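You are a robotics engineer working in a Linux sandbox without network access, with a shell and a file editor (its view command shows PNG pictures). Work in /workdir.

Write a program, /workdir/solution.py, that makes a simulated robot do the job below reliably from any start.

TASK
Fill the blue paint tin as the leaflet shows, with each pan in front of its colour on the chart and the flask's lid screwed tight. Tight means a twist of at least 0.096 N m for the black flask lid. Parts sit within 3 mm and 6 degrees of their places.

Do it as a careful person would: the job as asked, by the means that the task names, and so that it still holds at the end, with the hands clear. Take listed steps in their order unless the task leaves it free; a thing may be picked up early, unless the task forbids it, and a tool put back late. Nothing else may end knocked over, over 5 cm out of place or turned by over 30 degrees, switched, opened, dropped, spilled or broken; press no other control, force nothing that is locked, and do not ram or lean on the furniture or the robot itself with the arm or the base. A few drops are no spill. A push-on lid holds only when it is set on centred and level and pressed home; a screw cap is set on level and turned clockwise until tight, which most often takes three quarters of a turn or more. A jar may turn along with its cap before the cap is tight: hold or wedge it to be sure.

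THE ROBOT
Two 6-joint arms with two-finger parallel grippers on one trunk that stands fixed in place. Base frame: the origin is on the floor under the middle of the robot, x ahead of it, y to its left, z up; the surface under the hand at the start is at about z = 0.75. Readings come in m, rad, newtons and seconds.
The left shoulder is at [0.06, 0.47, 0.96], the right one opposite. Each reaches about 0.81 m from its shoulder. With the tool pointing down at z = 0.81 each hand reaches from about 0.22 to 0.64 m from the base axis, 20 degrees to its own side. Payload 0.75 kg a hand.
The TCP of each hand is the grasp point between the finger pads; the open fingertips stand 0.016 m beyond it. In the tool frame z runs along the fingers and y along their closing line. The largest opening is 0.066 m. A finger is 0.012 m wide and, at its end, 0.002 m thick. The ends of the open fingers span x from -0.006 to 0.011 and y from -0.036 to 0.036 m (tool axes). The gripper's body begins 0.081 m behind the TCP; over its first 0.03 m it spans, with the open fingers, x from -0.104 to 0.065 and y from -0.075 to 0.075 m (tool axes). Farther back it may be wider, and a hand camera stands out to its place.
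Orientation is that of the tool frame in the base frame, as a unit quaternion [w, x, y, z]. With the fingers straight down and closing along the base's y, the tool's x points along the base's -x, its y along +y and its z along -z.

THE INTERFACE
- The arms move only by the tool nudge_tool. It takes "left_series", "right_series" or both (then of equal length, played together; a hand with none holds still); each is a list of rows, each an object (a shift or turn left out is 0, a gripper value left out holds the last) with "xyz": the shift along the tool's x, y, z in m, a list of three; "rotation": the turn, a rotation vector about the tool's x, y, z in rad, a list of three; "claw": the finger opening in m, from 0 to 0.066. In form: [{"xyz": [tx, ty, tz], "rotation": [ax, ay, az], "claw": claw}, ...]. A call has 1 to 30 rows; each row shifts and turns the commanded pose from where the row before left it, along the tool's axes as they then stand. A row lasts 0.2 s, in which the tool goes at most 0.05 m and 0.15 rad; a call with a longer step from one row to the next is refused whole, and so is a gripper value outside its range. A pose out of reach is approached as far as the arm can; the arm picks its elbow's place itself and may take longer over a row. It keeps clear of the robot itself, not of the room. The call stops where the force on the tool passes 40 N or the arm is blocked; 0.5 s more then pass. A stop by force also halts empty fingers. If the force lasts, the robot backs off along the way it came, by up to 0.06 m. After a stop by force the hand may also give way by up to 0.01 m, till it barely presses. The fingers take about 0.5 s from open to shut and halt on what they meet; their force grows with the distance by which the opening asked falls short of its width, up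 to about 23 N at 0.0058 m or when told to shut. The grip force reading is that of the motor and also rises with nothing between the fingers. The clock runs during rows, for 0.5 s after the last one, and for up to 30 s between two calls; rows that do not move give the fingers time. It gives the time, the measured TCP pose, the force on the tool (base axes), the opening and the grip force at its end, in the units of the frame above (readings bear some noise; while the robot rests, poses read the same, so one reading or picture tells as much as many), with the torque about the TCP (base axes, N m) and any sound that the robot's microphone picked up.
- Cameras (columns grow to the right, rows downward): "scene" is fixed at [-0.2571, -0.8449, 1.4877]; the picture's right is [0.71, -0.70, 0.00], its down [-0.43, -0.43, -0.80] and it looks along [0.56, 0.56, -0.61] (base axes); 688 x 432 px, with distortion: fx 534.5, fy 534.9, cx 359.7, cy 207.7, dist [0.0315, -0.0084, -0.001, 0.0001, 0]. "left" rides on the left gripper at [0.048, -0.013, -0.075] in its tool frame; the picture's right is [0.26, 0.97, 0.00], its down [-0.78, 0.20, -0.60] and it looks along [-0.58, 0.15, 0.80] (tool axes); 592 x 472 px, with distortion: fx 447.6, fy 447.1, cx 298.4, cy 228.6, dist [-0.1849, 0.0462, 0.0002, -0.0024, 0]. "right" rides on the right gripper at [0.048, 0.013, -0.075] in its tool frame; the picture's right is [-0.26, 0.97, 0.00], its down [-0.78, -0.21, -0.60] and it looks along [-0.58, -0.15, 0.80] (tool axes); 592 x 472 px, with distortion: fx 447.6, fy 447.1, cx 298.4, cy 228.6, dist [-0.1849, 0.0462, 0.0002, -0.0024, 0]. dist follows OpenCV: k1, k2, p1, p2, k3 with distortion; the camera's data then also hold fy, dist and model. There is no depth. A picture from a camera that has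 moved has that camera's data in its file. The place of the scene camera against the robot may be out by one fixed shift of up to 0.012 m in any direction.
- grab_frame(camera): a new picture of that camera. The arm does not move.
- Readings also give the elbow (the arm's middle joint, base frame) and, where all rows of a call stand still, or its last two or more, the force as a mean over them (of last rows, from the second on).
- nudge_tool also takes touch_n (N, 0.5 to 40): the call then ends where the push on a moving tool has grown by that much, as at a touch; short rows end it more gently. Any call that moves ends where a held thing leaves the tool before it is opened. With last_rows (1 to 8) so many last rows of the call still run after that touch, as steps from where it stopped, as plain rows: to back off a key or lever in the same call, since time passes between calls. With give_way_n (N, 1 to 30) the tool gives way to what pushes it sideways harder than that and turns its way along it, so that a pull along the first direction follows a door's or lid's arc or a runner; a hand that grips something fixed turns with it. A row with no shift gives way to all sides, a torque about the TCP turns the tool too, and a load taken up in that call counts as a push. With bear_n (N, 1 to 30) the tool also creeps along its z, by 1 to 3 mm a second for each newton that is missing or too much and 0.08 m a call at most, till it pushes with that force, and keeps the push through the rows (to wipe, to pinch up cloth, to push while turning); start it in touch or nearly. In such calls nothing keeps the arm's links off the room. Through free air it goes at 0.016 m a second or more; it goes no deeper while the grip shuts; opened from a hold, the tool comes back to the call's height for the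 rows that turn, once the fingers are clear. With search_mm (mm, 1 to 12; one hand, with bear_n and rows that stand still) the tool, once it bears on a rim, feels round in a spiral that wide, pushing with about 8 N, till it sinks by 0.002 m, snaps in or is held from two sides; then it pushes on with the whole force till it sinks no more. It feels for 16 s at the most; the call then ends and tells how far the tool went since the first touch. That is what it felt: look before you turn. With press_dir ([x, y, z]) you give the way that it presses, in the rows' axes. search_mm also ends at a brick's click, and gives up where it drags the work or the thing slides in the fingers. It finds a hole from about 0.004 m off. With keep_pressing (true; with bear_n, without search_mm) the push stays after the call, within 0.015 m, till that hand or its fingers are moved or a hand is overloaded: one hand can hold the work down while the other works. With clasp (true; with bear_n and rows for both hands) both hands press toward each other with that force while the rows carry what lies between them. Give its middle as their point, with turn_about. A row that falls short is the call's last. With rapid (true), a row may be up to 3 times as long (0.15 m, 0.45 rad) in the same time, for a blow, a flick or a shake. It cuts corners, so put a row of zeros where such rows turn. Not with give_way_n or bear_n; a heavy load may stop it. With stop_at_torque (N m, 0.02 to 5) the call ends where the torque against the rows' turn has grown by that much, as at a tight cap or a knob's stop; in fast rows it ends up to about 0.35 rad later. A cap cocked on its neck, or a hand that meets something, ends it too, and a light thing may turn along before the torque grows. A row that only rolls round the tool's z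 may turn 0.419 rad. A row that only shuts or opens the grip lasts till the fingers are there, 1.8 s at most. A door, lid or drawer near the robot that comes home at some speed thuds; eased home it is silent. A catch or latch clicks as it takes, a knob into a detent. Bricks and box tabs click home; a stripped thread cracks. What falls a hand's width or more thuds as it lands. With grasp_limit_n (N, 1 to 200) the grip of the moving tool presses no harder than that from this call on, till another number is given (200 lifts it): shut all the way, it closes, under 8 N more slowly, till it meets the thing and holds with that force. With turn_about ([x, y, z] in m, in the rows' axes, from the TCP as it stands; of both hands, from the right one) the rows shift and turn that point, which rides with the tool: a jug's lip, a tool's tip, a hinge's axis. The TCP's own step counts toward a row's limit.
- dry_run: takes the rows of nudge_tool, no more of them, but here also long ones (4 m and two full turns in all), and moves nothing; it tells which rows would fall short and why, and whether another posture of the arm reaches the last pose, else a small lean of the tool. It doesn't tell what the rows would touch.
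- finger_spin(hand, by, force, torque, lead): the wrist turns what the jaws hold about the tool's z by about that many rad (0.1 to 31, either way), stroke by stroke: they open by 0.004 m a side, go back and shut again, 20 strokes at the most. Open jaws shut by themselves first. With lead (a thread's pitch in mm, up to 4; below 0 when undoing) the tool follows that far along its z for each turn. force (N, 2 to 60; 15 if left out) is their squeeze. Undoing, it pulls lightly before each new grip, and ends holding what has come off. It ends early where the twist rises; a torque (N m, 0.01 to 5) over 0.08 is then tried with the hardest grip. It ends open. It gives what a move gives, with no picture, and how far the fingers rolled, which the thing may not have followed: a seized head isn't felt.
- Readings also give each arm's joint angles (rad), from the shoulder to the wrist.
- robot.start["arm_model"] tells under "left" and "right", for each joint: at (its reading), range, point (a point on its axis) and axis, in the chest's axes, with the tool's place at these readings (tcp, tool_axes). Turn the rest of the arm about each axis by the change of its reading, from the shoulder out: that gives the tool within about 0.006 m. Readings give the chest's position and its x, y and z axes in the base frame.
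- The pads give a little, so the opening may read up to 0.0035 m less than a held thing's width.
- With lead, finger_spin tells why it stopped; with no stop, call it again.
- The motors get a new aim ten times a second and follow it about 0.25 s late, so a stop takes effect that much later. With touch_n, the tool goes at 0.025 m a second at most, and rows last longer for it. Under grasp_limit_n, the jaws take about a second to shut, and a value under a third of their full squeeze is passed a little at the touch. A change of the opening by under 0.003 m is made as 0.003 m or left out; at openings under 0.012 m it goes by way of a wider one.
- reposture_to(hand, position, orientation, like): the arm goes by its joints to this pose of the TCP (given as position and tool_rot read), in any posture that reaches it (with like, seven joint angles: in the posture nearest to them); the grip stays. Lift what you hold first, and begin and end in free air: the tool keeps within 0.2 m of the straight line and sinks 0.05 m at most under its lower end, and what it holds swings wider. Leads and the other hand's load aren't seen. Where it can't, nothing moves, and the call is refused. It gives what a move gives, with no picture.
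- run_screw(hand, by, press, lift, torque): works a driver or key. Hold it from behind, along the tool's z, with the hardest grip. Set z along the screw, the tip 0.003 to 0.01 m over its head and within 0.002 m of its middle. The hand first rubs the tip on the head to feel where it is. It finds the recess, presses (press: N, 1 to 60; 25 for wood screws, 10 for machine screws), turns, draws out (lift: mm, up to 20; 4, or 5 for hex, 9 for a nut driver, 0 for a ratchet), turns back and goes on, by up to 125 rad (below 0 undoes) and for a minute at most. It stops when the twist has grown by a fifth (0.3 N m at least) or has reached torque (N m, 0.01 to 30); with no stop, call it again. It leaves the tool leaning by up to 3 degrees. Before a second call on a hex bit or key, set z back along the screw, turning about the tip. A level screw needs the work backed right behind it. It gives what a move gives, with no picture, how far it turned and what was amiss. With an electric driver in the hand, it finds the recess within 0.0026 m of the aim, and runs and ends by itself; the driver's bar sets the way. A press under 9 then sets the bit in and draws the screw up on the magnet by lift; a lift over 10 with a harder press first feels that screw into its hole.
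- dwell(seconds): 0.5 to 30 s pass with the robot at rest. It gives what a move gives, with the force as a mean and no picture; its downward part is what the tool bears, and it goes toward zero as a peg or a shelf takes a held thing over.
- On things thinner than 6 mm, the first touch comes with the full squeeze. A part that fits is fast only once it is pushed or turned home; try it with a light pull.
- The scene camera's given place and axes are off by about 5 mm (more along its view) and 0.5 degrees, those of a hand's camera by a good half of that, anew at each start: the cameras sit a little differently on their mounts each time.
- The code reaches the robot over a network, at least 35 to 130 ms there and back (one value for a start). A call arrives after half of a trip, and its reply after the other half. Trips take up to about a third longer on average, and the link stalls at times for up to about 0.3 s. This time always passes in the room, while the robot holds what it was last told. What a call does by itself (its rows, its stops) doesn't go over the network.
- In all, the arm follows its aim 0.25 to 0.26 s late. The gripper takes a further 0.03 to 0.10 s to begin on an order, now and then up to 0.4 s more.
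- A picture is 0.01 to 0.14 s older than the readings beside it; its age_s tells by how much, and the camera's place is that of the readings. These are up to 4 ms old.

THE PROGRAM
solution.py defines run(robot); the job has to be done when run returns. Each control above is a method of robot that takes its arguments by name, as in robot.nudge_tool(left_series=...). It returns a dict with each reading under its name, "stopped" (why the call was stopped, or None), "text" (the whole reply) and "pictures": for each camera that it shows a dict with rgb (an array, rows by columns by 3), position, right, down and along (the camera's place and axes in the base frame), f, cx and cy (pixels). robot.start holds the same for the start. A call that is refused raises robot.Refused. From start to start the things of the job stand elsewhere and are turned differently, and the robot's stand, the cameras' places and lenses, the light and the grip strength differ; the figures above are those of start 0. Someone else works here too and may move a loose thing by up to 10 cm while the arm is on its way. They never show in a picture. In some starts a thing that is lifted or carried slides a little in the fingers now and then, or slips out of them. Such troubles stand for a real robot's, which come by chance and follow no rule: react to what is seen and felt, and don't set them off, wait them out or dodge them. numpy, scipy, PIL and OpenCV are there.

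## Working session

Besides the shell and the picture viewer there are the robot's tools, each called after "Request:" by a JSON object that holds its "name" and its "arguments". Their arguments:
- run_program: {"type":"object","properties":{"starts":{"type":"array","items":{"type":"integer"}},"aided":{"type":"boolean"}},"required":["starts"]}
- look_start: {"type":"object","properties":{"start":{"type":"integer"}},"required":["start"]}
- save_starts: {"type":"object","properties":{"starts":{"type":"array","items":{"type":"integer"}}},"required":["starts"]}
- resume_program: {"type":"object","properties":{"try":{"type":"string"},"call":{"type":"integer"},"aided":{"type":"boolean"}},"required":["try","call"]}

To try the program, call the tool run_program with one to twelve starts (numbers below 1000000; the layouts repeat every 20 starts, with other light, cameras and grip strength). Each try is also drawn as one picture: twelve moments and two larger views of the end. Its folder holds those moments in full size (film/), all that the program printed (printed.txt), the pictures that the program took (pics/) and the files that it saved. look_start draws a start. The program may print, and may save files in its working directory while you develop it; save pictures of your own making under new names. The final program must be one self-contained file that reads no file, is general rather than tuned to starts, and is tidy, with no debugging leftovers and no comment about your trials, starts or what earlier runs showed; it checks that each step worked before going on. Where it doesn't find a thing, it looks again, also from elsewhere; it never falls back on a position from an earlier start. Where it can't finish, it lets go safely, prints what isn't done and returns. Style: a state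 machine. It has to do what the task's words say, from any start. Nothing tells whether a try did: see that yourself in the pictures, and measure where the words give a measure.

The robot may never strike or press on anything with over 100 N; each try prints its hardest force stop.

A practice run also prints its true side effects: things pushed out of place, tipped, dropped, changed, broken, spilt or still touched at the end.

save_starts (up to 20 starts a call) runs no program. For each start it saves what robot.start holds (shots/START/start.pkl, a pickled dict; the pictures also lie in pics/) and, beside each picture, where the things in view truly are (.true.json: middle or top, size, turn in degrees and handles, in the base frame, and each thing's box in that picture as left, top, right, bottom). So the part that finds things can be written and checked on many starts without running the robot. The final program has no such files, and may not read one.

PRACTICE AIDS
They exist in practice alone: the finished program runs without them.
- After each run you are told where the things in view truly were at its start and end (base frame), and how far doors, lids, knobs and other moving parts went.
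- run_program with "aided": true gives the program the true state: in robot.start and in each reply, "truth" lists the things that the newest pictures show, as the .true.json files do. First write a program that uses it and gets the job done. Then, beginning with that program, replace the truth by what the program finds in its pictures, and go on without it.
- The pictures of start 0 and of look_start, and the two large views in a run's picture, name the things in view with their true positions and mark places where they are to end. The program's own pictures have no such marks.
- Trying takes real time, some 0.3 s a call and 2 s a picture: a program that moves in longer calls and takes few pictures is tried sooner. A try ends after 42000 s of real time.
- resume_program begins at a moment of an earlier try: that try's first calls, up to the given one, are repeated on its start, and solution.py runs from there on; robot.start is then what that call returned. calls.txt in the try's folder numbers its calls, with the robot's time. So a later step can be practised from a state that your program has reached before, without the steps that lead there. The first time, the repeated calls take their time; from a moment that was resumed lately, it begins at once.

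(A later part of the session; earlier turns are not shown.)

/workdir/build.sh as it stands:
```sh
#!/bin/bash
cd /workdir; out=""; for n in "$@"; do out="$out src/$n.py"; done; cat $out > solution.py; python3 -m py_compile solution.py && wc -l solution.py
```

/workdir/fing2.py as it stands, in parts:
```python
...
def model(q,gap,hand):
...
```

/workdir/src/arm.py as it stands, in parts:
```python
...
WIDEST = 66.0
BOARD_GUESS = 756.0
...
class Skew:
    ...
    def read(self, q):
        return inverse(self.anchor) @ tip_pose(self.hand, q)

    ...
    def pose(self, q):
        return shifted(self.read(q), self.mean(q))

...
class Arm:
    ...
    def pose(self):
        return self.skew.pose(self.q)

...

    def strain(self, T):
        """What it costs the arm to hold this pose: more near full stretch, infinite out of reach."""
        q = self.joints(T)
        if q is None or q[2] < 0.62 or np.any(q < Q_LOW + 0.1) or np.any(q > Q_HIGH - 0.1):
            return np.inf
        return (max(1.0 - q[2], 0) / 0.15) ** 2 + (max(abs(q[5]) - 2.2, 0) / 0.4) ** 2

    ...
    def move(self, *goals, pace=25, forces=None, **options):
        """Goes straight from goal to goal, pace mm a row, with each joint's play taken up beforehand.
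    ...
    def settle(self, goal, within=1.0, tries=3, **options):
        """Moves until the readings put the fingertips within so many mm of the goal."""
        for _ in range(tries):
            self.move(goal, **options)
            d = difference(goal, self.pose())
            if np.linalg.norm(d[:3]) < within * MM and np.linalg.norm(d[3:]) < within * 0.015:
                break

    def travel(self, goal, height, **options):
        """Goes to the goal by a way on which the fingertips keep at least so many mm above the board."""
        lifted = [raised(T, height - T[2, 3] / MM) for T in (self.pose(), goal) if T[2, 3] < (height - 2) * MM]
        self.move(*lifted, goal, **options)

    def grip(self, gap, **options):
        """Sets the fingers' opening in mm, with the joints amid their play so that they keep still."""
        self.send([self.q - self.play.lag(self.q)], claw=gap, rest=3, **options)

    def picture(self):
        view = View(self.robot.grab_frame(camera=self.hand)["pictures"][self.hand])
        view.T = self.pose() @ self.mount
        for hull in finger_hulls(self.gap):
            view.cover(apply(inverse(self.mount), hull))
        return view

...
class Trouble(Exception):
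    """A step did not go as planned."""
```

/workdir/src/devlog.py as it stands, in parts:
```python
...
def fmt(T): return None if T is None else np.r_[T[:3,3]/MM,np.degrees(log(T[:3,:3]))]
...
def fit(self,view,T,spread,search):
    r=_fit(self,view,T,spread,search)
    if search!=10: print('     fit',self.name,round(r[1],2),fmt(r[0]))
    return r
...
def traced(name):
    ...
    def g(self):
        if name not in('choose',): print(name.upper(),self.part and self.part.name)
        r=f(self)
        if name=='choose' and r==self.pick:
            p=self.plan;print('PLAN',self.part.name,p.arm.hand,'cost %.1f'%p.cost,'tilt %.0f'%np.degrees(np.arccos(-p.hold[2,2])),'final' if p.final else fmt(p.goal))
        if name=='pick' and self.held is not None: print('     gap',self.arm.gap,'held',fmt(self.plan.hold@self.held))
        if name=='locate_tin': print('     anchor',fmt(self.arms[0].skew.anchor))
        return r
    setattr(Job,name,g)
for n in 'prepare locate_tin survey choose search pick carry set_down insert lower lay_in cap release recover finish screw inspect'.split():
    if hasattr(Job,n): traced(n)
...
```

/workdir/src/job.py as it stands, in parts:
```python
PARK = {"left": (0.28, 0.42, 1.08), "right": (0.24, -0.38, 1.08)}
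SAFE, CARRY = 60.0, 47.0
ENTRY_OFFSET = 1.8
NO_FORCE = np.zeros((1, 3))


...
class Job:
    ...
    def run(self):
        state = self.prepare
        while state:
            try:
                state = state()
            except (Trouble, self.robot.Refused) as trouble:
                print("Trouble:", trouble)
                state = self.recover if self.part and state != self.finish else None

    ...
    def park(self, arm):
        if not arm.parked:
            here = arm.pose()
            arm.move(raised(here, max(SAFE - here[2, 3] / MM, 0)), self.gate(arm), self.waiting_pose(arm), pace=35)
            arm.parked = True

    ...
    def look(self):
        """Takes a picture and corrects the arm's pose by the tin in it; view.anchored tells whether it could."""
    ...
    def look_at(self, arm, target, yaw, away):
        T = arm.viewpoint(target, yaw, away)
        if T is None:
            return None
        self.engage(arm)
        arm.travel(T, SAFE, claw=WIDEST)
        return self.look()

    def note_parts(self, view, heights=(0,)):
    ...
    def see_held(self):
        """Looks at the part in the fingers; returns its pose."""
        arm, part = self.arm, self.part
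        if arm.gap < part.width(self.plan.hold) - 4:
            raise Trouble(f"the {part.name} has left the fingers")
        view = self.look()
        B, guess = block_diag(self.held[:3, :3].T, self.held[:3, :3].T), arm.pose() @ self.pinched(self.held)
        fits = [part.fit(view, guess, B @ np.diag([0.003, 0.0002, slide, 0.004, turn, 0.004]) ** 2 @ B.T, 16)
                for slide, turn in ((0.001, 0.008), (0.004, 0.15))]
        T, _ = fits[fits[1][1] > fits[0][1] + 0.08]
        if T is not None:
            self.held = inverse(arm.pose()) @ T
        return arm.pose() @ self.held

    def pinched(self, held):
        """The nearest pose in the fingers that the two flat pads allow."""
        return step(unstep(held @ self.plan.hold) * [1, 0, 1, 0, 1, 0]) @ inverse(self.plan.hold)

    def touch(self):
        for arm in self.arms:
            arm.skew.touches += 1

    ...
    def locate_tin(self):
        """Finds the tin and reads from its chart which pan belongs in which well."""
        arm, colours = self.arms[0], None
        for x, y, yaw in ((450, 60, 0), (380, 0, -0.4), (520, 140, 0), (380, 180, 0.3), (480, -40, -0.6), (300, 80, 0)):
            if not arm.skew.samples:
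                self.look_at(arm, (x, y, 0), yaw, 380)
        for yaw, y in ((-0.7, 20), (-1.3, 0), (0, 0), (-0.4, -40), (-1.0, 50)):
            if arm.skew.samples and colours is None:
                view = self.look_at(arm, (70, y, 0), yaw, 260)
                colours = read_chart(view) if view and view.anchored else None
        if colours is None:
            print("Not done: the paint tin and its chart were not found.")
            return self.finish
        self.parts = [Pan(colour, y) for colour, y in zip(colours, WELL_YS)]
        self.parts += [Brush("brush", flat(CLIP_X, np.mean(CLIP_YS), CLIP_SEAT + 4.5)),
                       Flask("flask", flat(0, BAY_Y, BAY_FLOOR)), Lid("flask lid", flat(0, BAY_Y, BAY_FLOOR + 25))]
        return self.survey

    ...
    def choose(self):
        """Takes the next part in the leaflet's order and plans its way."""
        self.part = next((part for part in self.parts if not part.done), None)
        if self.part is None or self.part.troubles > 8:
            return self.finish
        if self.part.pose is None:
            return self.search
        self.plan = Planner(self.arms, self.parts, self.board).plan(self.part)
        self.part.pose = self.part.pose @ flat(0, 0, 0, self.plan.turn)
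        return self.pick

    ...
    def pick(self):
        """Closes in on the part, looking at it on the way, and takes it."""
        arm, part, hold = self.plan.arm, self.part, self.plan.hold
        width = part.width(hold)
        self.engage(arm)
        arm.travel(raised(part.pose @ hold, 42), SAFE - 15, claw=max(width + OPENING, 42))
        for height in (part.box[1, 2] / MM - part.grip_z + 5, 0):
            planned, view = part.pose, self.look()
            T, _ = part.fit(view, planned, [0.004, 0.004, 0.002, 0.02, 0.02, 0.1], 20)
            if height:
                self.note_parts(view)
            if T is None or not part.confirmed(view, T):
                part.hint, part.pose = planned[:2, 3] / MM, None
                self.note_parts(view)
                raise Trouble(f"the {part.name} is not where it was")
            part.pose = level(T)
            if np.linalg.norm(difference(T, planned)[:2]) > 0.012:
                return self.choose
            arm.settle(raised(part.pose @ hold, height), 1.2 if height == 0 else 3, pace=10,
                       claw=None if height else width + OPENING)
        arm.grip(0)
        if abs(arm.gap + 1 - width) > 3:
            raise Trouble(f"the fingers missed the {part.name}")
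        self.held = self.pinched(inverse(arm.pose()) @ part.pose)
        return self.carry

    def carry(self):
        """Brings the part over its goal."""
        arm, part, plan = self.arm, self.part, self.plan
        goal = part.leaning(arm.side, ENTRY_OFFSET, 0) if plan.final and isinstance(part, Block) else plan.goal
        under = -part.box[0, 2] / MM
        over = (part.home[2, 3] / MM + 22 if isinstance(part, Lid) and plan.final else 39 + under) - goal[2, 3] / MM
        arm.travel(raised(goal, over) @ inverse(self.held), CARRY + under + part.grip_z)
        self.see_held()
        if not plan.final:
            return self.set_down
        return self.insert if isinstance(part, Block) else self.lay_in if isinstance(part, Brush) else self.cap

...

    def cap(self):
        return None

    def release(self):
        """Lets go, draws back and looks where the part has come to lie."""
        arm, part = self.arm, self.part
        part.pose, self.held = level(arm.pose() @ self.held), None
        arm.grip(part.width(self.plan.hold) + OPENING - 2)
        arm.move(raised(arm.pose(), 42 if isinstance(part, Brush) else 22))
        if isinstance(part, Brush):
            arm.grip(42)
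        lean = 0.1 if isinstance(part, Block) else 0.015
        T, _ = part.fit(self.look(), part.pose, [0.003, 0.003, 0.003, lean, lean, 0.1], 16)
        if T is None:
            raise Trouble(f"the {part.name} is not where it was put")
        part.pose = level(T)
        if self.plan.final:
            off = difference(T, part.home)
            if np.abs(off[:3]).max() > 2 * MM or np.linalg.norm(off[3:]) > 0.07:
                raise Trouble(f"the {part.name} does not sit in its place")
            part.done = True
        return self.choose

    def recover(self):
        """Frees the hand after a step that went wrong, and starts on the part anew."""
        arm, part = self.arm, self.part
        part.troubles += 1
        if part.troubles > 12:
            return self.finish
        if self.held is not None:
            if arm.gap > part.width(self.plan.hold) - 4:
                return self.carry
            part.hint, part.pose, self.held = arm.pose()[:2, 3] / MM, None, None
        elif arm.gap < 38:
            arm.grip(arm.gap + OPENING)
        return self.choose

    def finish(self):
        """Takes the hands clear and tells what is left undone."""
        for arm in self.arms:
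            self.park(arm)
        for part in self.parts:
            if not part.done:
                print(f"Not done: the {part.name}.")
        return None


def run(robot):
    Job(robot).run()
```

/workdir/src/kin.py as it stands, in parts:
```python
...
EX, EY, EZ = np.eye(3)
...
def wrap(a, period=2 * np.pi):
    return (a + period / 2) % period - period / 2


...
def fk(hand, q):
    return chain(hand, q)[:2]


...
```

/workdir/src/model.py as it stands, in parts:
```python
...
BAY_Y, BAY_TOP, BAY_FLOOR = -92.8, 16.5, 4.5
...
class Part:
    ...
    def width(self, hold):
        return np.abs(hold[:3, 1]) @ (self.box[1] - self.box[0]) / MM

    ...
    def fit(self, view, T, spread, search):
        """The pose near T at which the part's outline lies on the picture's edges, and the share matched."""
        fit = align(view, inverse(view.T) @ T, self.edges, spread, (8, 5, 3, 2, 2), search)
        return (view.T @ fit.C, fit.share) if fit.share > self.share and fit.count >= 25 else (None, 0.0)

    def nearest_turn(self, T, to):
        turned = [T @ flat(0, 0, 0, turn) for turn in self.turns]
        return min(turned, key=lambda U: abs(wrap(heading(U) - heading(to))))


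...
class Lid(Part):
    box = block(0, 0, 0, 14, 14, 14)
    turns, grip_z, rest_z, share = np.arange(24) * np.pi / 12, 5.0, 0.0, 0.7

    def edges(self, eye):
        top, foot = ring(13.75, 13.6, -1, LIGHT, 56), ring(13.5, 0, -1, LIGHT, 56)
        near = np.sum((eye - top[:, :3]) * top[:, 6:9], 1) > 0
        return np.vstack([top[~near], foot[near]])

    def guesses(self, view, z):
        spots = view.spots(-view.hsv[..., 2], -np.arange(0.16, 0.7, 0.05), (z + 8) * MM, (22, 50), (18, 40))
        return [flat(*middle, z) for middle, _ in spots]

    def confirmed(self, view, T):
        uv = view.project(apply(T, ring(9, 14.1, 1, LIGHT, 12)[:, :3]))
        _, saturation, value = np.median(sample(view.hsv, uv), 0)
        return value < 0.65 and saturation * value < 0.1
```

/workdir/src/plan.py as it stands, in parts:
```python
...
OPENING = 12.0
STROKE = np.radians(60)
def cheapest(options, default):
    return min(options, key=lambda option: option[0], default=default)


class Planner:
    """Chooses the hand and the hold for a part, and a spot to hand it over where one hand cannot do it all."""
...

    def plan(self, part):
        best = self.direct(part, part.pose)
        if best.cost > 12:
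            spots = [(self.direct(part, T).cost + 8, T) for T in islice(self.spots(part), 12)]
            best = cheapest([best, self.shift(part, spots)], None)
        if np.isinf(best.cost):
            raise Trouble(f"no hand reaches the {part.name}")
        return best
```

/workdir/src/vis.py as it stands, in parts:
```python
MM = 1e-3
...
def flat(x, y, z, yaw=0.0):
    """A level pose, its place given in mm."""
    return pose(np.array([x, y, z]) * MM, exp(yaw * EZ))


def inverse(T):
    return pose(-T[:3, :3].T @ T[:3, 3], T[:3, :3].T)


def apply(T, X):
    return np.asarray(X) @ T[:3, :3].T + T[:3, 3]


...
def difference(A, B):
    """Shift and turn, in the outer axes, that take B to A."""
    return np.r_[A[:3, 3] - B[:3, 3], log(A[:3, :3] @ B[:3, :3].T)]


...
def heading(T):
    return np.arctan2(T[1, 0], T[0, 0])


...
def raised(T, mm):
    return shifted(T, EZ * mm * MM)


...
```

```bash
cd /workdir; python3 - <<'E'
p='src/model.py';s=open(p).read()
s=s.replace('''    def nearest_turn(self, T, to):''','''    def seated(self, T):
        off = difference(T, self.home)
        return np.abs(off[:3]).max() < 2.2 * MM and np.linalg.norm(off[3:]) < 0.07

    def nearest_turn(self, T, to):''')
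s=s.replace('''        turned = [T @ flat(0, 0, 0, turn) for turn in self.turns]
        return min(turned, key=lambda U: abs(wrap(heading(U) - heading(to))))''','''        return min((T @ flat(0, 0, 0, turn) for turn in self.turns), key=lambda U: abs(wrap(heading(U) - heading(to))))''')
s=s.replace('''    turns, grip_z, rest_z, share = np.arange(24) * np.pi / 12, 5.0, 0.0, 0.7
''','''    turns, grip_z, rest_z, share = np.arange(24) * np.pi / 12, 5.0, 0.0, 0.7

    def __init__(self):
        super().__init__("flask lid", flat(0, BAY_Y, BAY_FLOOR + 26.5))
        self.twists, self.tight = [], False

    def on_neck(self, T):
        off = difference(T, self.home) / MM
        return np.hypot(*off[:2]) < 4 and -5 < off[2] < 7.5

    def seated(self, T):
        return self.tight and super().seated(T @ flat(0, 0, 0, -heading(T)))

    def rises(self, count):
        """By how much the last readings of the twist exceed that of the freely running thread."""
        return np.array(self.twists[-count:]) - np.median(self.twists[:24]) if len(self.twists) > count else np.zeros(1)
''')
open(p,'w').write(s)

p='src/arm.py';s=open(p).read()
s=s.replace('''    def strain(self, T):''','''    def twist(self):
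        """The torque with which the wrist's motor turns the hand clockwise, its friction included."""
        return -np.dot(self.reply[self.hand + "_wrist_torque"], fk(self.hand, self.q)[1][:, 2])

    def strain(self, T):''')
open(p,'w').write(s)

p='src/job.py';s=open(p).read()
s=s.replace('''Lid("flask lid", flat(0, BAY_Y, BAY_FLOOR + 25))]''','''Lid()]''')
s=s.replace('''NO_FORCE = np.zeros((1, 3))''','''NO_FORCE = np.zeros((1, 3))
TIGHT = 0.096''')
s=s.replace('''        arm.travel(T, SAFE, claw=WIDEST)
        return self.look()
''','''        arm.travel(T, SAFE, claw=WIDEST if self.held is None else None)
        return self.look()

    def seek_tin(self, arm):
        """Looks from above, from one place after another, until the tin is in the picture."""
        for x, y, yaw in TIN_LOOKS:
            target = apply(inverse(arm.skew.anchor), [x, y, BOARD_GUESS * MM]) / MM
            view = self.look_at(arm, target, yaw * arm.side, 380)
            if view and view.anchored:
                return
        raise Trouble("the paint tin was not found")
''')
s=s.replace('''SAFE, CARRY =''','''TIN_LOOKS = ((0.45, 0.06, 0), (0.38, 0, -0.4), (0.52, 0.14, 0), (0.38, 0.18, 0.3), (0.48, -0.04, -0.6), (0.3, 0.08, 0))
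SAFE, CARRY =''')
s=s.replace('''        for x, y, yaw in ((450, 60, 0), (380, 0, -0.4), (520, 140, 0), (380, 180, 0.3), (480, -40, -0.6), (300, 80, 0)):
            if not arm.skew.samples:
                self.look_at(arm, (x, y, 0), yaw, 380)
''','''        self.seek_tin(arm)
''')
s=s.replace("if arm.skew.samples and colours is None:","if colours is None:")
s=s.replace('''            print("Not done: the paint tin and its chart were not found.")
            return self.finish
''','''            raise Trouble("the colour chart could not be read")
''')
s=s.replace('''        """Looks at the part in the fingers; returns its pose."""
        arm, part = self.arm, self.part
        if arm.gap < part.width(self.plan.hold) - 4:
            raise Trouble(f"the {part.name} has left the fingers")
        view = self.look()
''','''        """Looks at the part in the fingers and at the tin below; returns the part's pose."""
        arm, part = self.arm, self.part
        if not self.holding():
            raise Trouble(f"the {part.name} has left the fingers")
        view = self.look()
        if self.plan.final and not view.anchored:
            self.seek_tin(arm)
            raise Trouble("the tin was not seen where it had been")
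''')
s=s.replace('''    def pinched(self, held):''','''    def holding(self):
        return self.held is not None and abs(self.arm.gap + 1 - self.part.width(self.plan.hold)) < 3

    def pinched(self, held):''')
s=s.replace('''        if self.part is None or self.part.troubles > 8:
            return self.finish
''','''        if self.part is None:
            return self.inspect
        if self.part.troubles > 10:
            return self.finish
''')
s=s.replace('''        arm.grip(0)
        if abs(arm.gap + 1 - width) > 3:
            raise Trouble(f"the fingers missed the {part.name}")
        self.held = self.pinched(inverse(arm.pose()) @ part.pose)
        return self.carry
''','''        self.take_hold(part.pose)
        return self.turn if isinstance(part, Lid) and part.on_neck(part.pose) else self.carry
''')
s=s.replace('''    def touch(self):''','''    def take_hold(self, T):
        """Shuts the fingers on the part, which lies at T."""
        self.arm.grip(0)
        self.held = self.pinched(inverse(self.arm.pose()) @ T)
        if not self.holding():
            raise Trouble(f"the fingers missed the {self.part.name}")

    def touch(self):''')
s=s.replace("(part.home[2, 3] / MM + 22 if isinstance(part, Lid) and plan.final else 39 + under)","(52 if isinstance(part, Lid) else 39 + under)")
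a=s.index('    def cap(self):');b=s.index('    def release(self):')
s=s[:a]+'''    def cap(self):
        """Sets the lid level on the flask's neck."""
        arm, goal = self.arm, self.plan.goal
        for _ in range(4):
            arm.settle(raised(goal, 14) @ inverse(self.held), 1.0, pace=8)
            self.see_held()
            arm.move(raised(goal, 2) @ inverse(self.held), pace=2, forces=NO_FORCE)
            self.touch()
            if self.part.on_neck(self.see_held()):
                return self.turn
        raise Trouble("the lid does not go on the neck")

    def turn(self):
        """One clockwise stroke under a light push, in steps that get shorter once the twist rises.

        The lid is tight when the twist has grown well past the measure, or stays past it while the fingers slip.
        """
        arm, lid = self.arm, self.part
        start, angle = heading(arm.pose() @ self.held), 0.0
        while angle < np.pi and len(lid.twists) < 130:
            rising = lid.rises(2).max() > 0.6 * TIGHT
            angle += np.radians(5 if rising else 15)
            height = (arm.pose() @ self.held)[2, 3] / MM
            goal = flat(0, BAY_Y, height - 2, start - angle) @ inverse(self.held)
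            if arm.strain(goal) > (4 if angle > STROKE else 1e6):
                return self.regrip
            arm.move(goal, pace=11, forces=[-2.5 * rising * EZ])
            lid.twists.append(arm.twist())
            lid.tight = lid.rises(2).min() > 1.7 * TIGHT or lid.rises(6).min() > TIGHT
            if lid.tight:
                self.touch()
                return self.release
        return self.regrip if len(lid.twists) < 130 else self.release

    def regrip(self):
        """Opens the fingers, turns the hand back and takes the lid anew."""
        arm, lid, hold = self.arm, self.part, self.plan.hold
        T = flat(0, BAY_Y, (arm.pose() @ self.held)[2, 3] / MM, heading(self.plan.goal))
        lid.pose, self.held = T, None
        self.touch()
        arm.grip(lid.width(hold) + OPENING)
        arm.move(T @ hold, pace=10)
        self.look()
        if np.linalg.norm(difference(T @ hold, arm.pose())[:3]) > 1.5 * MM:
            arm.settle(T @ hold, 1.5, pace=10)
        self.take_hold(T)
        return self.turn

'''+s[b:]
s=s.replace('''        if self.plan.final:
            off = difference(T, part.home)
            if np.abs(off[:3]).max() > 2 * MM or np.linalg.norm(off[3:]) > 0.07:
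                raise Trouble(f"the {part.name} does not sit in its place")
            part.done = True
        return self.choose
''','''        part.done = self.plan.final and part.seated(T)
        if self.plan.final and not part.done:
            raise Trouble(f"the {part.name} does not sit in its place")
        return self.choose

    def inspect(self):
        """Looks over the filled tin; a part that none of the pictures shows in its place is taken up again."""
        doubted = [part for part in self.parts if not isinstance(part, Flask)]
        arm = self.arms[0]
        for y, yaw, away in ((0, -0.9, 260), (-50, -0.4, 200), (60, -0.4, 200), (-40, -1.3, 200)):
            view = self.look_at(arm, (10, y, 20), yaw, away) if doubted else None
            for part in list(doubted) if view and view.anchored else ():
                T, _ = part.fit(view, part.home, [0.003, 0.003, 0.0007, 0.01, 0.01, 0.05], 10)
                if T is not None and part.seated(T):
                    doubted.remove(part)
        for part in doubted:
            part.hint, part.pose, part.done = part.home[:2, 3] / MM, None, False
            part.troubles += 4
        return self.choose if doubted else self.finish
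''')
a=s.index('    def recover(self):');b=s.index('def run(robot):')
s=s[:a]+'''    def recover(self):
        """Frees the hand after a step that went wrong, and starts on the part anew."""
        arm, part = self.arm, self.part
        part.troubles += 1
        if part.troubles > 15:
            return self.finish
        if self.holding():
            if isinstance(part, Lid) and part.on_neck(arm.pose() @ self.held):
                return self.release
            if part.troubles % 3 == 0 or part.troubles > 10:
                self.plan = Planner(self.arms, self.parts, self.board).lay_aside(part, self.plan)
            return self.carry
        if self.held is not None:
            part.hint, part.pose, self.held = arm.pose()[:2, 3] / MM, None, None
        if arm.gap < 38:
            arm.grip(arm.gap + OPENING)
        return self.choose

    def finish(self):
        """Takes the hands clear and tells what is left undone."""
        if self.held is not None:
            self.arm.grip(self.arm.gap + OPENING)
        for part in self.parts:
            if not part.done:
                print(f"Not done: the {part.name}.")
        if not self.parts:
            print("Not done: the whole job.")
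        for arm in self.arms:
            self.park(arm)
        return None


'''+s[b:]
s=s.replace("state = self.recover if self.part and state != self.finish else None","state = None if state == self.finish else self.recover if self.part else self.finish")
open(p,'w').write(s)

p='src/plan.py';s=open(p).read()
s=s.replace('''    def plan(self, part):''','''    def lay_aside(self, part, plan):
        """Changes the plan for a held part into leaving it on the board."""
        spots = [(self.pick(plan.arm, part, T, plan.hold), T) for T in islice(self.spots(part), 40)]
        _, turn, spot = cheapest([(*way, T) for way, T in spots], (0, 0, part.pose))
        return plan._replace(goal=spot @ flat(0, 0, 0, turn), final=False)

    def plan(self, part):''')
open(p,'w').write(s)
p='src/devlog.py';s=open(p).read()
s=s.replace("release recover finish screw inspect'","release recover finish turn regrip inspect'")
s=s.replace("    if search!=10:","    if search!=10 or spread[2] is not None and np.ndim(spread)==1 and spread[2]==0.0007:")
s=s.replace("        if name=='locate_tin'","        if name=='turn': print('     twists',np.round(np.array(self.part.twists[-14:])*100),len(self.part.twists),fmt(self.arm.pose()@self.held))\n        if name=='locate_tin'")
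open(p,'w').write(s)
E
./build.sh kin vis model arm find plan job devlog
```

```text
1573 solution.py
```

Request:
{"name": "run_program", "arguments": {"starts": [2,4,1]}}

```text
start 2: the program ran to its end; ended at 714 s after 444 calls; force stops 0; side effects: none; picture: runs/016_start2/film.png
truly, at the start (base frame, m): yellow paint pan middle [0.383, -0.175, 0.762], turned -85.0 degrees; orange paint pan middle [0.443, 0.215, 0.762], turned -97.0 degrees; red paint pan middle [0.443, -0.115, 0.762], turned -87.0 degrees; purple paint pan middle [0.383, 0.275, 0.762], turned -90.0 degrees; blue paint pan middle [0.383, -0.115, 0.762], turned -94.0 degrees; teal paint pan middle [0.443, 0.275, 0.762], turned -82.0 degrees; green paint pan middle [0.368, 0.197, 0.762], turned 58.0 degrees; brown paint pan middle [0.443, -0.175, 0.762], turned -84.0 degrees; red travel brush middle [0.517, 0.258, 0.77], turned -32.0 degrees; square water flask middle [0.517, -0.125, 0.774], turned -90.0 degrees; black flask lid middle [0.517, -0.195, 0.763], turned -90.0 degrees; blue paint tin middle [0.402, 0.05, 0.769], turned -90.0 degrees; paint parts board middle [0.455, 0.05, 0.761], turned -90.0 degrees; paint tin lid middle [0.506, 0.05, 0.762], turned to 180.0 degrees (shut 0.0, open 180.0); paint rag middle [0.683, 0.122, 0.759], its own corners [[0.762, 0.178, 0.754], [0.776, 0.094, 0.753], [0.624, 0.027, 0.753], [0.599, 0.191, 0.754]], 80% lying open
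truly, at the end (base frame, m): yellow paint pan middle [0.419, 0.147, 0.779], turned -91.0 degrees; orange paint pan middle [0.419, 0.124, 0.779], turned -90.0 degrees; red paint pan middle [0.418, 0.102, 0.779], turned -90.0 degrees; purple paint pan middle [0.419, 0.079, 0.779], turned -91.0 degrees; blue paint pan middle [0.418, 0.057, 0.779], turned -91.0 degrees; teal paint pan middle [0.418, 0.034, 0.779], turned -90.0 degrees; green paint pan middle [0.418, 0.011, 0.779], turned -90.0 degrees; brown paint pan middle [0.418, -0.011, 0.779], turned -91.0 degrees; red travel brush middle [0.379, 0.078, 0.78], turned -179.0 degrees; square water flask middle [0.403, -0.046, 0.778], turned -1.0 degrees; black flask lid middle [0.403, -0.046, 0.794], turned -91.0 degrees; paint tin leaflet middle [0.473, -0.512, 0.883], turned -93.0 degrees
truly, parts that move: paint tin lid turns from 0 (shut) to 180 (open) degrees: 180 at the start, 180 to 180 on the way, 180 at the end
  1.4 -2.2  2.9] q3 1.17
     gap 26.9 held [ 0.   0.5 -0.8  0.2 -0.   0. ]
CARRY flask lid
   look 111 right True [ 0.2  0.3 -0.1  0.6 -0.5  1.1] t 575.6
     fit flask lid 0.9 [ -1.7 -91.2  53.5   0.   -0.1   0.4]
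     fit flask lid 0.91 [ -1.6 -91.2  53.5  -0.7  -0.1   0.4]
CAP flask lid
     move 8 [-0.9  0.1  0.3 -3.2  0.6  0. ] q3 1.05
   look 112 right True [-0.  -0.2 -0.1 -0.8  0.5  0.4] t 577.3
     fit flask lid 0.91 [ -0.9 -92.8  45.1  -0.2   0.1   0. ]
     fit flask lid 0.93 [ -0.9 -93.   45.1  -1.5   0.1   0. ]
     move 2 [ 0.   0.1  2.  -1.9 -1.2  1.7] q3 1.06
   look 113 right True [ 0.1 -0.1  0.1 -0.3  0.  -0.2] t 580.0
     fit flask lid 0.91 [  0.1 -92.8  35.2  -0.1  -0.1   0.1]
     fit flask lid 0.91 [  0.1 -92.8  35.2  -0.2  -0.1   0.1]
TURN flask lid
     twists [15. 14. 16. 11. 12. 12. 16. 11. 12. 15. 16. 10.] 12 [   0.7  -91.3   33.7    0.2    0.4 -179.7]
REGRIP flask lid
     move 10 [ 0.8  0.5 -0.4 -0.6 -3.9  2.4] q3 1.06
   look 114 right True [-0.4 -0.4 -0.  -0.2  0.4 -0. ] t 608.9
TURN flask lid
     twists [16. 10. 14. 17. 11. 17. 14. 17. 14. 10. 15. 12. 14. 12.] 24 [   0.8  -91.3   32.1    0.4    0.5 -179.5]
REGRIP flask lid
     move 10 [ 1.1 -0.1 -0.2 -1.3 -2.1  1.3] q3 1.06
   look 115 right True [-0.5  0.1 -0.  -0.2  0.4 -1. ] t 639.2
TURN flask lid
     twists [15. 15. 11. 11. 15. 12. 16. 13. 20. 16. 15. 16. 18. 11.] 38 [  0.8 -91.8  29.9  -0.   -0.5 170.3]
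REGRIP flask lid
     move 10 [-0.1 -1.3  0.3 -3.9  2.2  0.5] q3 1.06
   look 116 right True [-0.3  0.1 -0.  -0.2  0.3 -0.7] t 671.2
TURN flask lid
     twists [11. 12. 17. 18. 16. 18. 11. 17. 17. 19. 27. 30. 54. 51.] 52 [   0.6  -91.4   27.8    0.4    0.5 -179.2]
RELEASE flask lid
   look 117 right True [-0.7 -0.9  0.7 -2.9  0.5  1.9] t 697.2
     fit flask lid 0.95 [   0.   -92.1   31.     0.2   -0.3 -179.2]
INSPECT None
   look 118 left True [-2.5  1.8 -0.3  1.6  1.4  2.5] t 709.3
     fit yellow pan 1.0 [ 14.9 100.   17.6   0.1  -0.2  -0.3]
     fit orange pan 1.0 [15.1 77.4 17.6 -0.  -0.2  0. ]
     fit red pan 1.0 [14.8 54.7 17.2 -0.1  0.  -0. ]
     fit purple pan 1.0 [15.2 32.1 16.9  0.   0.2 -0.3]
     fit blue pan 1.0 [15.   9.8 17.  -0.   0.1 -0.4]
     fit teal pan 1.0 [ 15.5 -13.4  16.6   0.2   0.3  -0.1]
     fit green pan 1.0 [ 15.4 -35.9  16.5   0.4   0.2   0. ]
     fit brown pan 1.0 [ 15.4 -58.8  16.4   0.5   0.4  -0.6]
     fit brush 1.0 [-24.6  30.5  24.4   0.   -0.    0.1]
     fit flask lid 1.0 [  0.1 -92.8  30.7   0.2   0.1  -0. ]
FINISH None

start 4: the program ran to its end; ended at 640 s after 377 calls; force stops 0; side effects: none; picture: runs/016_start4/film.png
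truly, at the start (base frame, m): yellow paint pan middle [0.418, -0.126, 0.762], turned -2.0 degrees; orange paint pan middle [0.493, 0.265, 0.762], turned -97.0 degrees; red paint pan middle [0.493, -0.065, 0.762], turned -87.0 degrees; purple paint pan middle [0.416, 0.34, 0.762], turned 86.0 degrees; blue paint pan middle [0.433, -0.065, 0.762], turned -94.0 degrees; teal paint pan middle [0.48, 0.337, 0.762], turned -147.0 degrees; green paint pan middle [0.433, 0.265, 0.762], turned -92.0 degrees; brown paint pan middle [0.493, -0.125, 0.762], turned -84.0 degrees; red travel brush middle [0.567, 0.308, 0.77], turned -31.0 degrees; square water flask middle [0.567, -0.075, 0.774], turned -90.0 degrees; black flask lid middle [0.553, -0.156, 0.763], turned 125.0 degrees; blue paint tin middle [0.452, 0.1, 0.769], turned -90.0 degrees; paint parts board middle [0.505, 0.1, 0.761], turned -90.0 degrees; paint tin lid middle [0.556, 0.1, 0.762], turned to 180.0 degrees (shut 0.0, open 180.0); paint tin leaflet middle [0.55, -0.456, 0.883], turned -95.0 degrees
truly, at the end (base frame, m): yellow paint pan middle [0.467, 0.202, 0.779], turned 90.0 degrees; orange paint pan middle [0.468, 0.179, 0.779], turned 90.0 degrees; red paint pan middle [0.467, 0.156, 0.779], turned -90.0 degrees; purple paint pan middle [0.468, 0.134, 0.779], turned 90.0 degrees; blue paint pan middle [0.467, 0.112, 0.779], turned -90.0 degrees; teal paint pan middle [0.468, 0.089, 0.779], turned -90.0 degrees; green paint pan middle [0.468, 0.066, 0.779], turned 90.0 degrees; brown paint pan middle [0.467, 0.043, 0.779], turned -90.0 degrees; red travel brush middle [0.427, 0.132, 0.78], turned -179.0 degrees; square water flask middle [0.453, 0.009, 0.778], turned -1.0 degrees; black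 flask lid middle [0.453, 0.009, 0.794], turned -161.0 degrees; paint tin leaflet middle [0.55, -0.456, 0.883], turned -95.0 degrees
truly, parts that move: paint tin lid turns from 0 (shut) to 180 (open) degrees: 180 at the start, 180 to 180 on the way, 180 at the end
-0.2] t 523.5
TURN flask lid
     twists [ 9. 11.  8.  6.  8. 10.  4.  9.  4.  8. 12.  5.  4.  8.] 20 [ -0.3 -91.8  35.   -0.    0.1 -89.7]
REGRIP flask lid
     move 10 [ 1.1 -0.7  0.7  1.9 -2.6 -5. ] q3 1.02
   look 94 right True [-0.3 -0.  -0.  -0.1 -0.1 -0.4] t 538.1
TURN flask lid
     twists [10.  4.  9.  4.  8. 12.  5.  4.  8.  4. 10.  5. 10.  6.] 25 [ -0.2 -91.8  33.9   0.2  -0.  -90.1]
REGRIP flask lid
     move 10 [ 0.2 -0.5  0.3 -1.6 -3.1 -1.5] q3 1.01
   look 95 right True [-0.1 -0.1  0.  -0.1 -0.2 -0.5] t 552.8
TURN flask lid
     twists [ 5.  4.  8.  4. 10.  5. 10.  6. 14.  6.  6.  7. 11.  8.] 31 [ -0.7 -91.6  34.2   0.4  -0.1 -84.7]
REGRIP flask lid
     move 10 [-0.   0.   0.3  2.   0.6 -4. ] q3 1.01
   look 96 right True [-0.5 -0.1 -0.  -0.1 -0.1 -0.1] t 568.3
TURN flask lid
     twists [ 5. 10.  6. 14.  6.  6.  7. 11.  8.  4.  2.  4.  4.  4.] 36 [ -0.6 -90.9  34.4   0.1  -0.1 -89.9]
REGRIP flask lid
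     move 10 [-0.7 -0.8  0.6 -3.4  0.9 -1.2] q3 1.01
   look 97 right True [ 0.   0.   0.  -0.  -0.1  0.1] t 583.0
TURN flask lid
     twists [ 6.  7. 11.  8.  4.  2.  4.  4.  4.  6.  2.  2.  8.  8.] 41 [ -0.4 -90.8  34.3   0.2  -0.  -89.7]
REGRIP flask lid
     move 10 [ 0.4  0.2 -0.2 -2.9 -0.8 -5.1] q3 1.00
   look 98 right True [-0.2 -0.5 -0.  -0.1 -0.1 -1.4] t 597.6
TURN flask lid
     twists [ 2.  4.  4.  4.  6.  2.  2.  8.  8.  6.  6.  7.  5. 12.] 46 [  0.3 -91.6  34.2   0.4   0.2 -90.1]
REGRIP flask lid
     move 10 [-0.3 -0.4  0.4 -0.3 -2.  -0.5] q3 1.01
   look 99 right True [-0.3  0.1  0.   0.  -0.1 -0.9] t 612.3
TURN flask lid
     twists [ 2.  2.  8.  8.  6.  6.  7.  5. 12. -1. 10. 11. 28. 37.] 51 [  0.7 -91.3  34.1   0.2  -0.5 -79.1]
RELEASE flask lid
   look 100 right True [ 0.7 -1.  -0.5 -3.1 -4.4  1. ] t 624.1
     fit flask lid 0.85 [ -0.1 -92.8  30.5  -0.2  -0.2 -79.1]
INSPECT None
   look 101 left True [-1.2 -0.5  0.1 -1.   1.7 -2.9] t 635.0
     fit yellow pan 1.0 [ 14.9 100.1  17.3   0.1  -0.1  -0.5]
     fit orange pan 1.0 [15.1 77.3 17.4  0.1 -0.1  0.2]
     fit red pan 1.0 [15.1 54.7 17.   0.   0.   0.2]
     fit purple pan 1.0 [15.2 32.6 16.6  0.   0.2  0. ]
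     fit blue pan 1.0 [14.8 10.  17.   0.   0.   0. ]
     fit teal pan 1.0 [ 15.2 -12.7  16.7   0.1   0.1   0. ]
     fit green pan 1.0 [ 15.3 -35.4  16.8   0.1   0.1  -0.1]
     fit brown pan 1.0 [ 15.  -58.7  16.5   0.4   0.2  -0. ]
     fit brush 1.0 [-24.9  30.   24.3   0.   -0.    0.1]
     fit flask lid 0.98 [ -0.1 -92.5  31.1   0.1   0.    0. ]
FINISH None

start 1: the program ran to its end; ended at 631 s after 391 calls; force stops 0; side effects: none; picture: runs/016_start1/film.png
truly, at the start (base frame, m): yellow paint pan middle [0.233, -0.275, 0.762], turned -85.0 degrees; orange paint pan middle [0.293, 0.115, 0.762], turned -97.0 degrees; red paint pan middle [0.293, -0.215, 0.762], turned -87.0 degrees; purple paint pan middle [0.233, 0.175, 0.762], turned -90.0 degrees; blue paint pan middle [0.233, -0.215, 0.762], turned -94.0 degrees; teal paint pan middle [0.312, 0.188, 0.762], turned -56.0 degrees; green paint pan middle [0.233, 0.115, 0.762], turned -92.0 degrees; brown paint pan middle [0.293, -0.275, 0.762], turned -84.0 degrees; red travel brush middle [0.367, 0.158, 0.77], turned -34.0 degrees; square water flask middle [0.367, -0.225, 0.774], turned -90.0 degrees; black flask lid middle [0.385, -0.292, 0.763], turned -76.0 degrees; paint tin lid middle [0.356, -0.05, 0.762], turned to 180.0 degrees (shut 0.0, open 180.0); paint parts board middle [0.305, -0.05, 0.761], turned -90.0 degrees; blue paint tin middle [0.252, -0.05, 0.769], turned -90.0 degrees; paint rag middle [0.533, 0.022, 0.759], its own corners [[0.612, 0.078, 0.754], [0.626, -0.006, 0.753], [0.474, -0.073, 0.753], [0.449, 0.091, 0.754]], 80% lying open; eraser middle [0.5, -0.325, 0.756], turned -65.0 degrees
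truly, at the end (base frame, m): yellow paint pan middle [0.269, 0.053, 0.779], turned -90.0 degrees; orange paint pan middle [0.268, 0.031, 0.779], turned -90.0 degrees; red paint pan middle [0.269, 0.008, 0.779], turned -90.0 degrees; purple paint pan middle [0.269, -0.014, 0.779], turned -89.0 degrees; blue paint pan middle [0.269, -0.037, 0.779], turned -90.0 degrees; teal paint pan middle [0.269, -0.06, 0.779], turned -90.0 degrees; green paint pan middle [0.269, -0.082, 0.779], turned -90.0 degrees; brown paint pan middle [0.269, -0.105, 0.779], turned -90.0 degrees; red travel brush middle [0.229, -0.017, 0.78], turned -179.0 degrees; square water flask middle [0.254, -0.14, 0.778], turned -91.0 degrees; black flask lid middle [0.254, -0.14, 0.794], turned -77.0 degrees; paint tin leaflet middle [0.324, -0.606, 0.883], turned -98.0 degrees; eraser middle [0.5, -0.325, 0.756], turned -65.0 degrees
truly, parts that move: paint tin lid turns from 0 (shut) to 180 (open) degrees: 180 at the start, 180 to 180 on the way, 180 at the end
1.1 -0.3] q3 2.00
     gap 26.9 held [-0.  -0.5  0.4 -0.1  0.   0. ]
CARRY flask lid
   look 91 right True [ 0.   0.1 -0.   0.2  0.1  0.1] t 483.6
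     fit flask lid 0.84 [ -0.6 -92.1  51.7  -0.1  -0.   -0.1]
     fit flask lid 0.84 [ -0.6 -92.2  51.7  -0.7  -0.   -0.1]
CAP flask lid
     move 8 [ 0.6  0.8 -0.2  3.1 -0.7 -0.4] q3 1.94
     move 8 [ 0.1  0.7 -0.3  3.1 -2.5  0.9] q3 1.95
   look 92 right True [ 0.1  0.   0.   0.   0.  -0.2] t 486.4
     fit flask lid 0.86 [  0.2 -92.   44.7   0.2  -0.1   0. ]
     fit flask lid 0.86 [  0.2 -92.   44.7  -0.1  -0.1   0. ]
     move 2 [ 1.1  3.6  5.2 12.7 -5.1 -2.1] q3 1.95
   look 93 right True [-0.2 -0.1  0.  -0.   0.   0. ] t 489.0
     fit flask lid 0.0 None
     fit flask lid 0.82 [  0.9 -90.8  38.2  -8.5  -0.3  -0.1]
TURN flask lid
     twists [19. 12.  8. 11. 14. 22. 26. 13. 25. 23. 22. 20. 20. 20.] 16 [ -0.1 -91.3  32.9   0.2  -0.1 170.1]
REGRIP flask lid
     move 10 [-0.2  0.6  0.1  1.1  1.6 -4.4] q3 1.95
   look 94 right True [-0.4 -0.3  0.  -0.1  0.1 -0.4] t 521.6
TURN flask lid
     twists [24. 19.  9. 11.  9.  9.  8.  8. 10.  8. 23. 19. 19. 24.] 30 [  0.4 -91.4  31.   -0.   -0.1 170.3]
REGRIP flask lid
     move 10 [ 0.3  0.9  1.   2.5 -3.5 -1. ] q3 1.95
   look 95 right True [-0.9 -0.5 -0.1 -0.   0.1 -2.9] t 553.9
TURN flask lid
     twists [22. 14. 18. 14.  6. 11.  9. 11. 14. 12.  6. 16. 24. 22.] 46 [   0.2  -90.    28.9   -0.1    0.7 -179.8]
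REGRIP flask lid
     move 10 [ 0.3  1.2  1.2 -1.1 -3.1  1. ] q3 1.94
   look 96 right True [-1.  -1.   0.1  0.2 -0.1 -2.6] t 588.5
TURN flask lid
     twists [22. 21. 11. 12. 13. 14. 12. 10. 11. 11. 19. 22. 41. 37.] 59 [  -0.2  -91.5   26.4   -0.1    0.4 -174.4]
RELEASE flask lid
   look 97 right True [ 0.4 -1.3  0.4 -1.2 -0.1  0.9] t 613.8
     fit flask lid 0.95 [   0.   -92.1   31.     0.1   -0.1 -174.4]
INSPECT None
   look 98 left True [-1.8 -1.5 -0.3 -2.   1.  -6.6] t 625.2
     fit yellow pan 1.0 [14.8 99.9 17.7  0.3 -0.2 -0. ]
     fit orange pan 1.0 [14.6 77.9 17.7  0.2 -0.3  0.1]
     fit red pan 1.0 [15.1 55.3 17.4  0.1 -0.1  0. ]
     fit purple pan 1.0 [15.1 32.4 17.1 -0.   0.   0.7]
     fit blue pan 1.0 [15.2 10.  17.4 -0.1 -0.1  0. ]
     fit teal pan 1.0 [ 15.1 -13.1  17.2  -0.   -0.1  -0.1]
     fit green pan 1.0 [ 15.2 -35.6  17.   -0.    0.    0.1]
     fit brown pan 1.0 [ 15.1 -58.5  16.8   0.2   0.1  -0.1]
     fit brush 1.0 [-25.1  29.3  24.5   0.   -0.   -0.1]
     fit flask lid 1.0 [ -0.3 -92.3  31.3   0.    0.    0. ]
FINISH None
```

```bash
cd /workdir && ls && wc -l src/*.py && for s in 2 4 1; do echo == $s; grep -n -i -E "trouble|crack|not done|thud|slip" runs/016_start$s/printed.txt | head -30; done
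```

```text
__pycache__
an1.py
an10.py
an2.py
an3.py
an4.py
an5.py
an6.py
an7.py
an8.py
an9.py
ba.pkl
ba0.py
ba1.py
build.sh
cal1.py
cal2.py
cal3.py
cal4.py
cal5.py
cal6.py
cal7.py
dev.py
fing0.py
fing1.py
fing2.py
fing3.py
hue.py
kin0.py
lay.py
look1.py
mont.py
old
ov.py
pics
runs
shots
solution.py
src
start0
t1.py
t2.py
t3.py
t4.py
v
views9.pkl
  282 src/arm.py
   63 src/devlog.py
   32 src/exp1.py
   46 src/exp2.py
   37 src/exp3.py
   35 src/exp4.py
   65 src/exp5.py
   13 src/exp6.py
   25 src/exp7.py
   28 src/exp8.py
   12 src/expcap.py
   62 src/find.py
  430 src/job.py
   97 src/kin.py
  230 src/model.py
    7 src/only.py
  105 src/plan.py
   23 src/resume.py
  304 src/vis.py
 1896 total
== 2
118:Trouble: the orange pan does not go in
157:Trouble: the orange pan does not go in
197:Trouble: the orange pan does not go in
258:Trouble: the orange pan does not go in
296:Trouble: the orange pan does not go in
== 4
== 1
20:Trouble: the yellow pan is not where it was
75:Trouble: the yellow pan does not go in
154:Trouble: the orange pan does not go in
```

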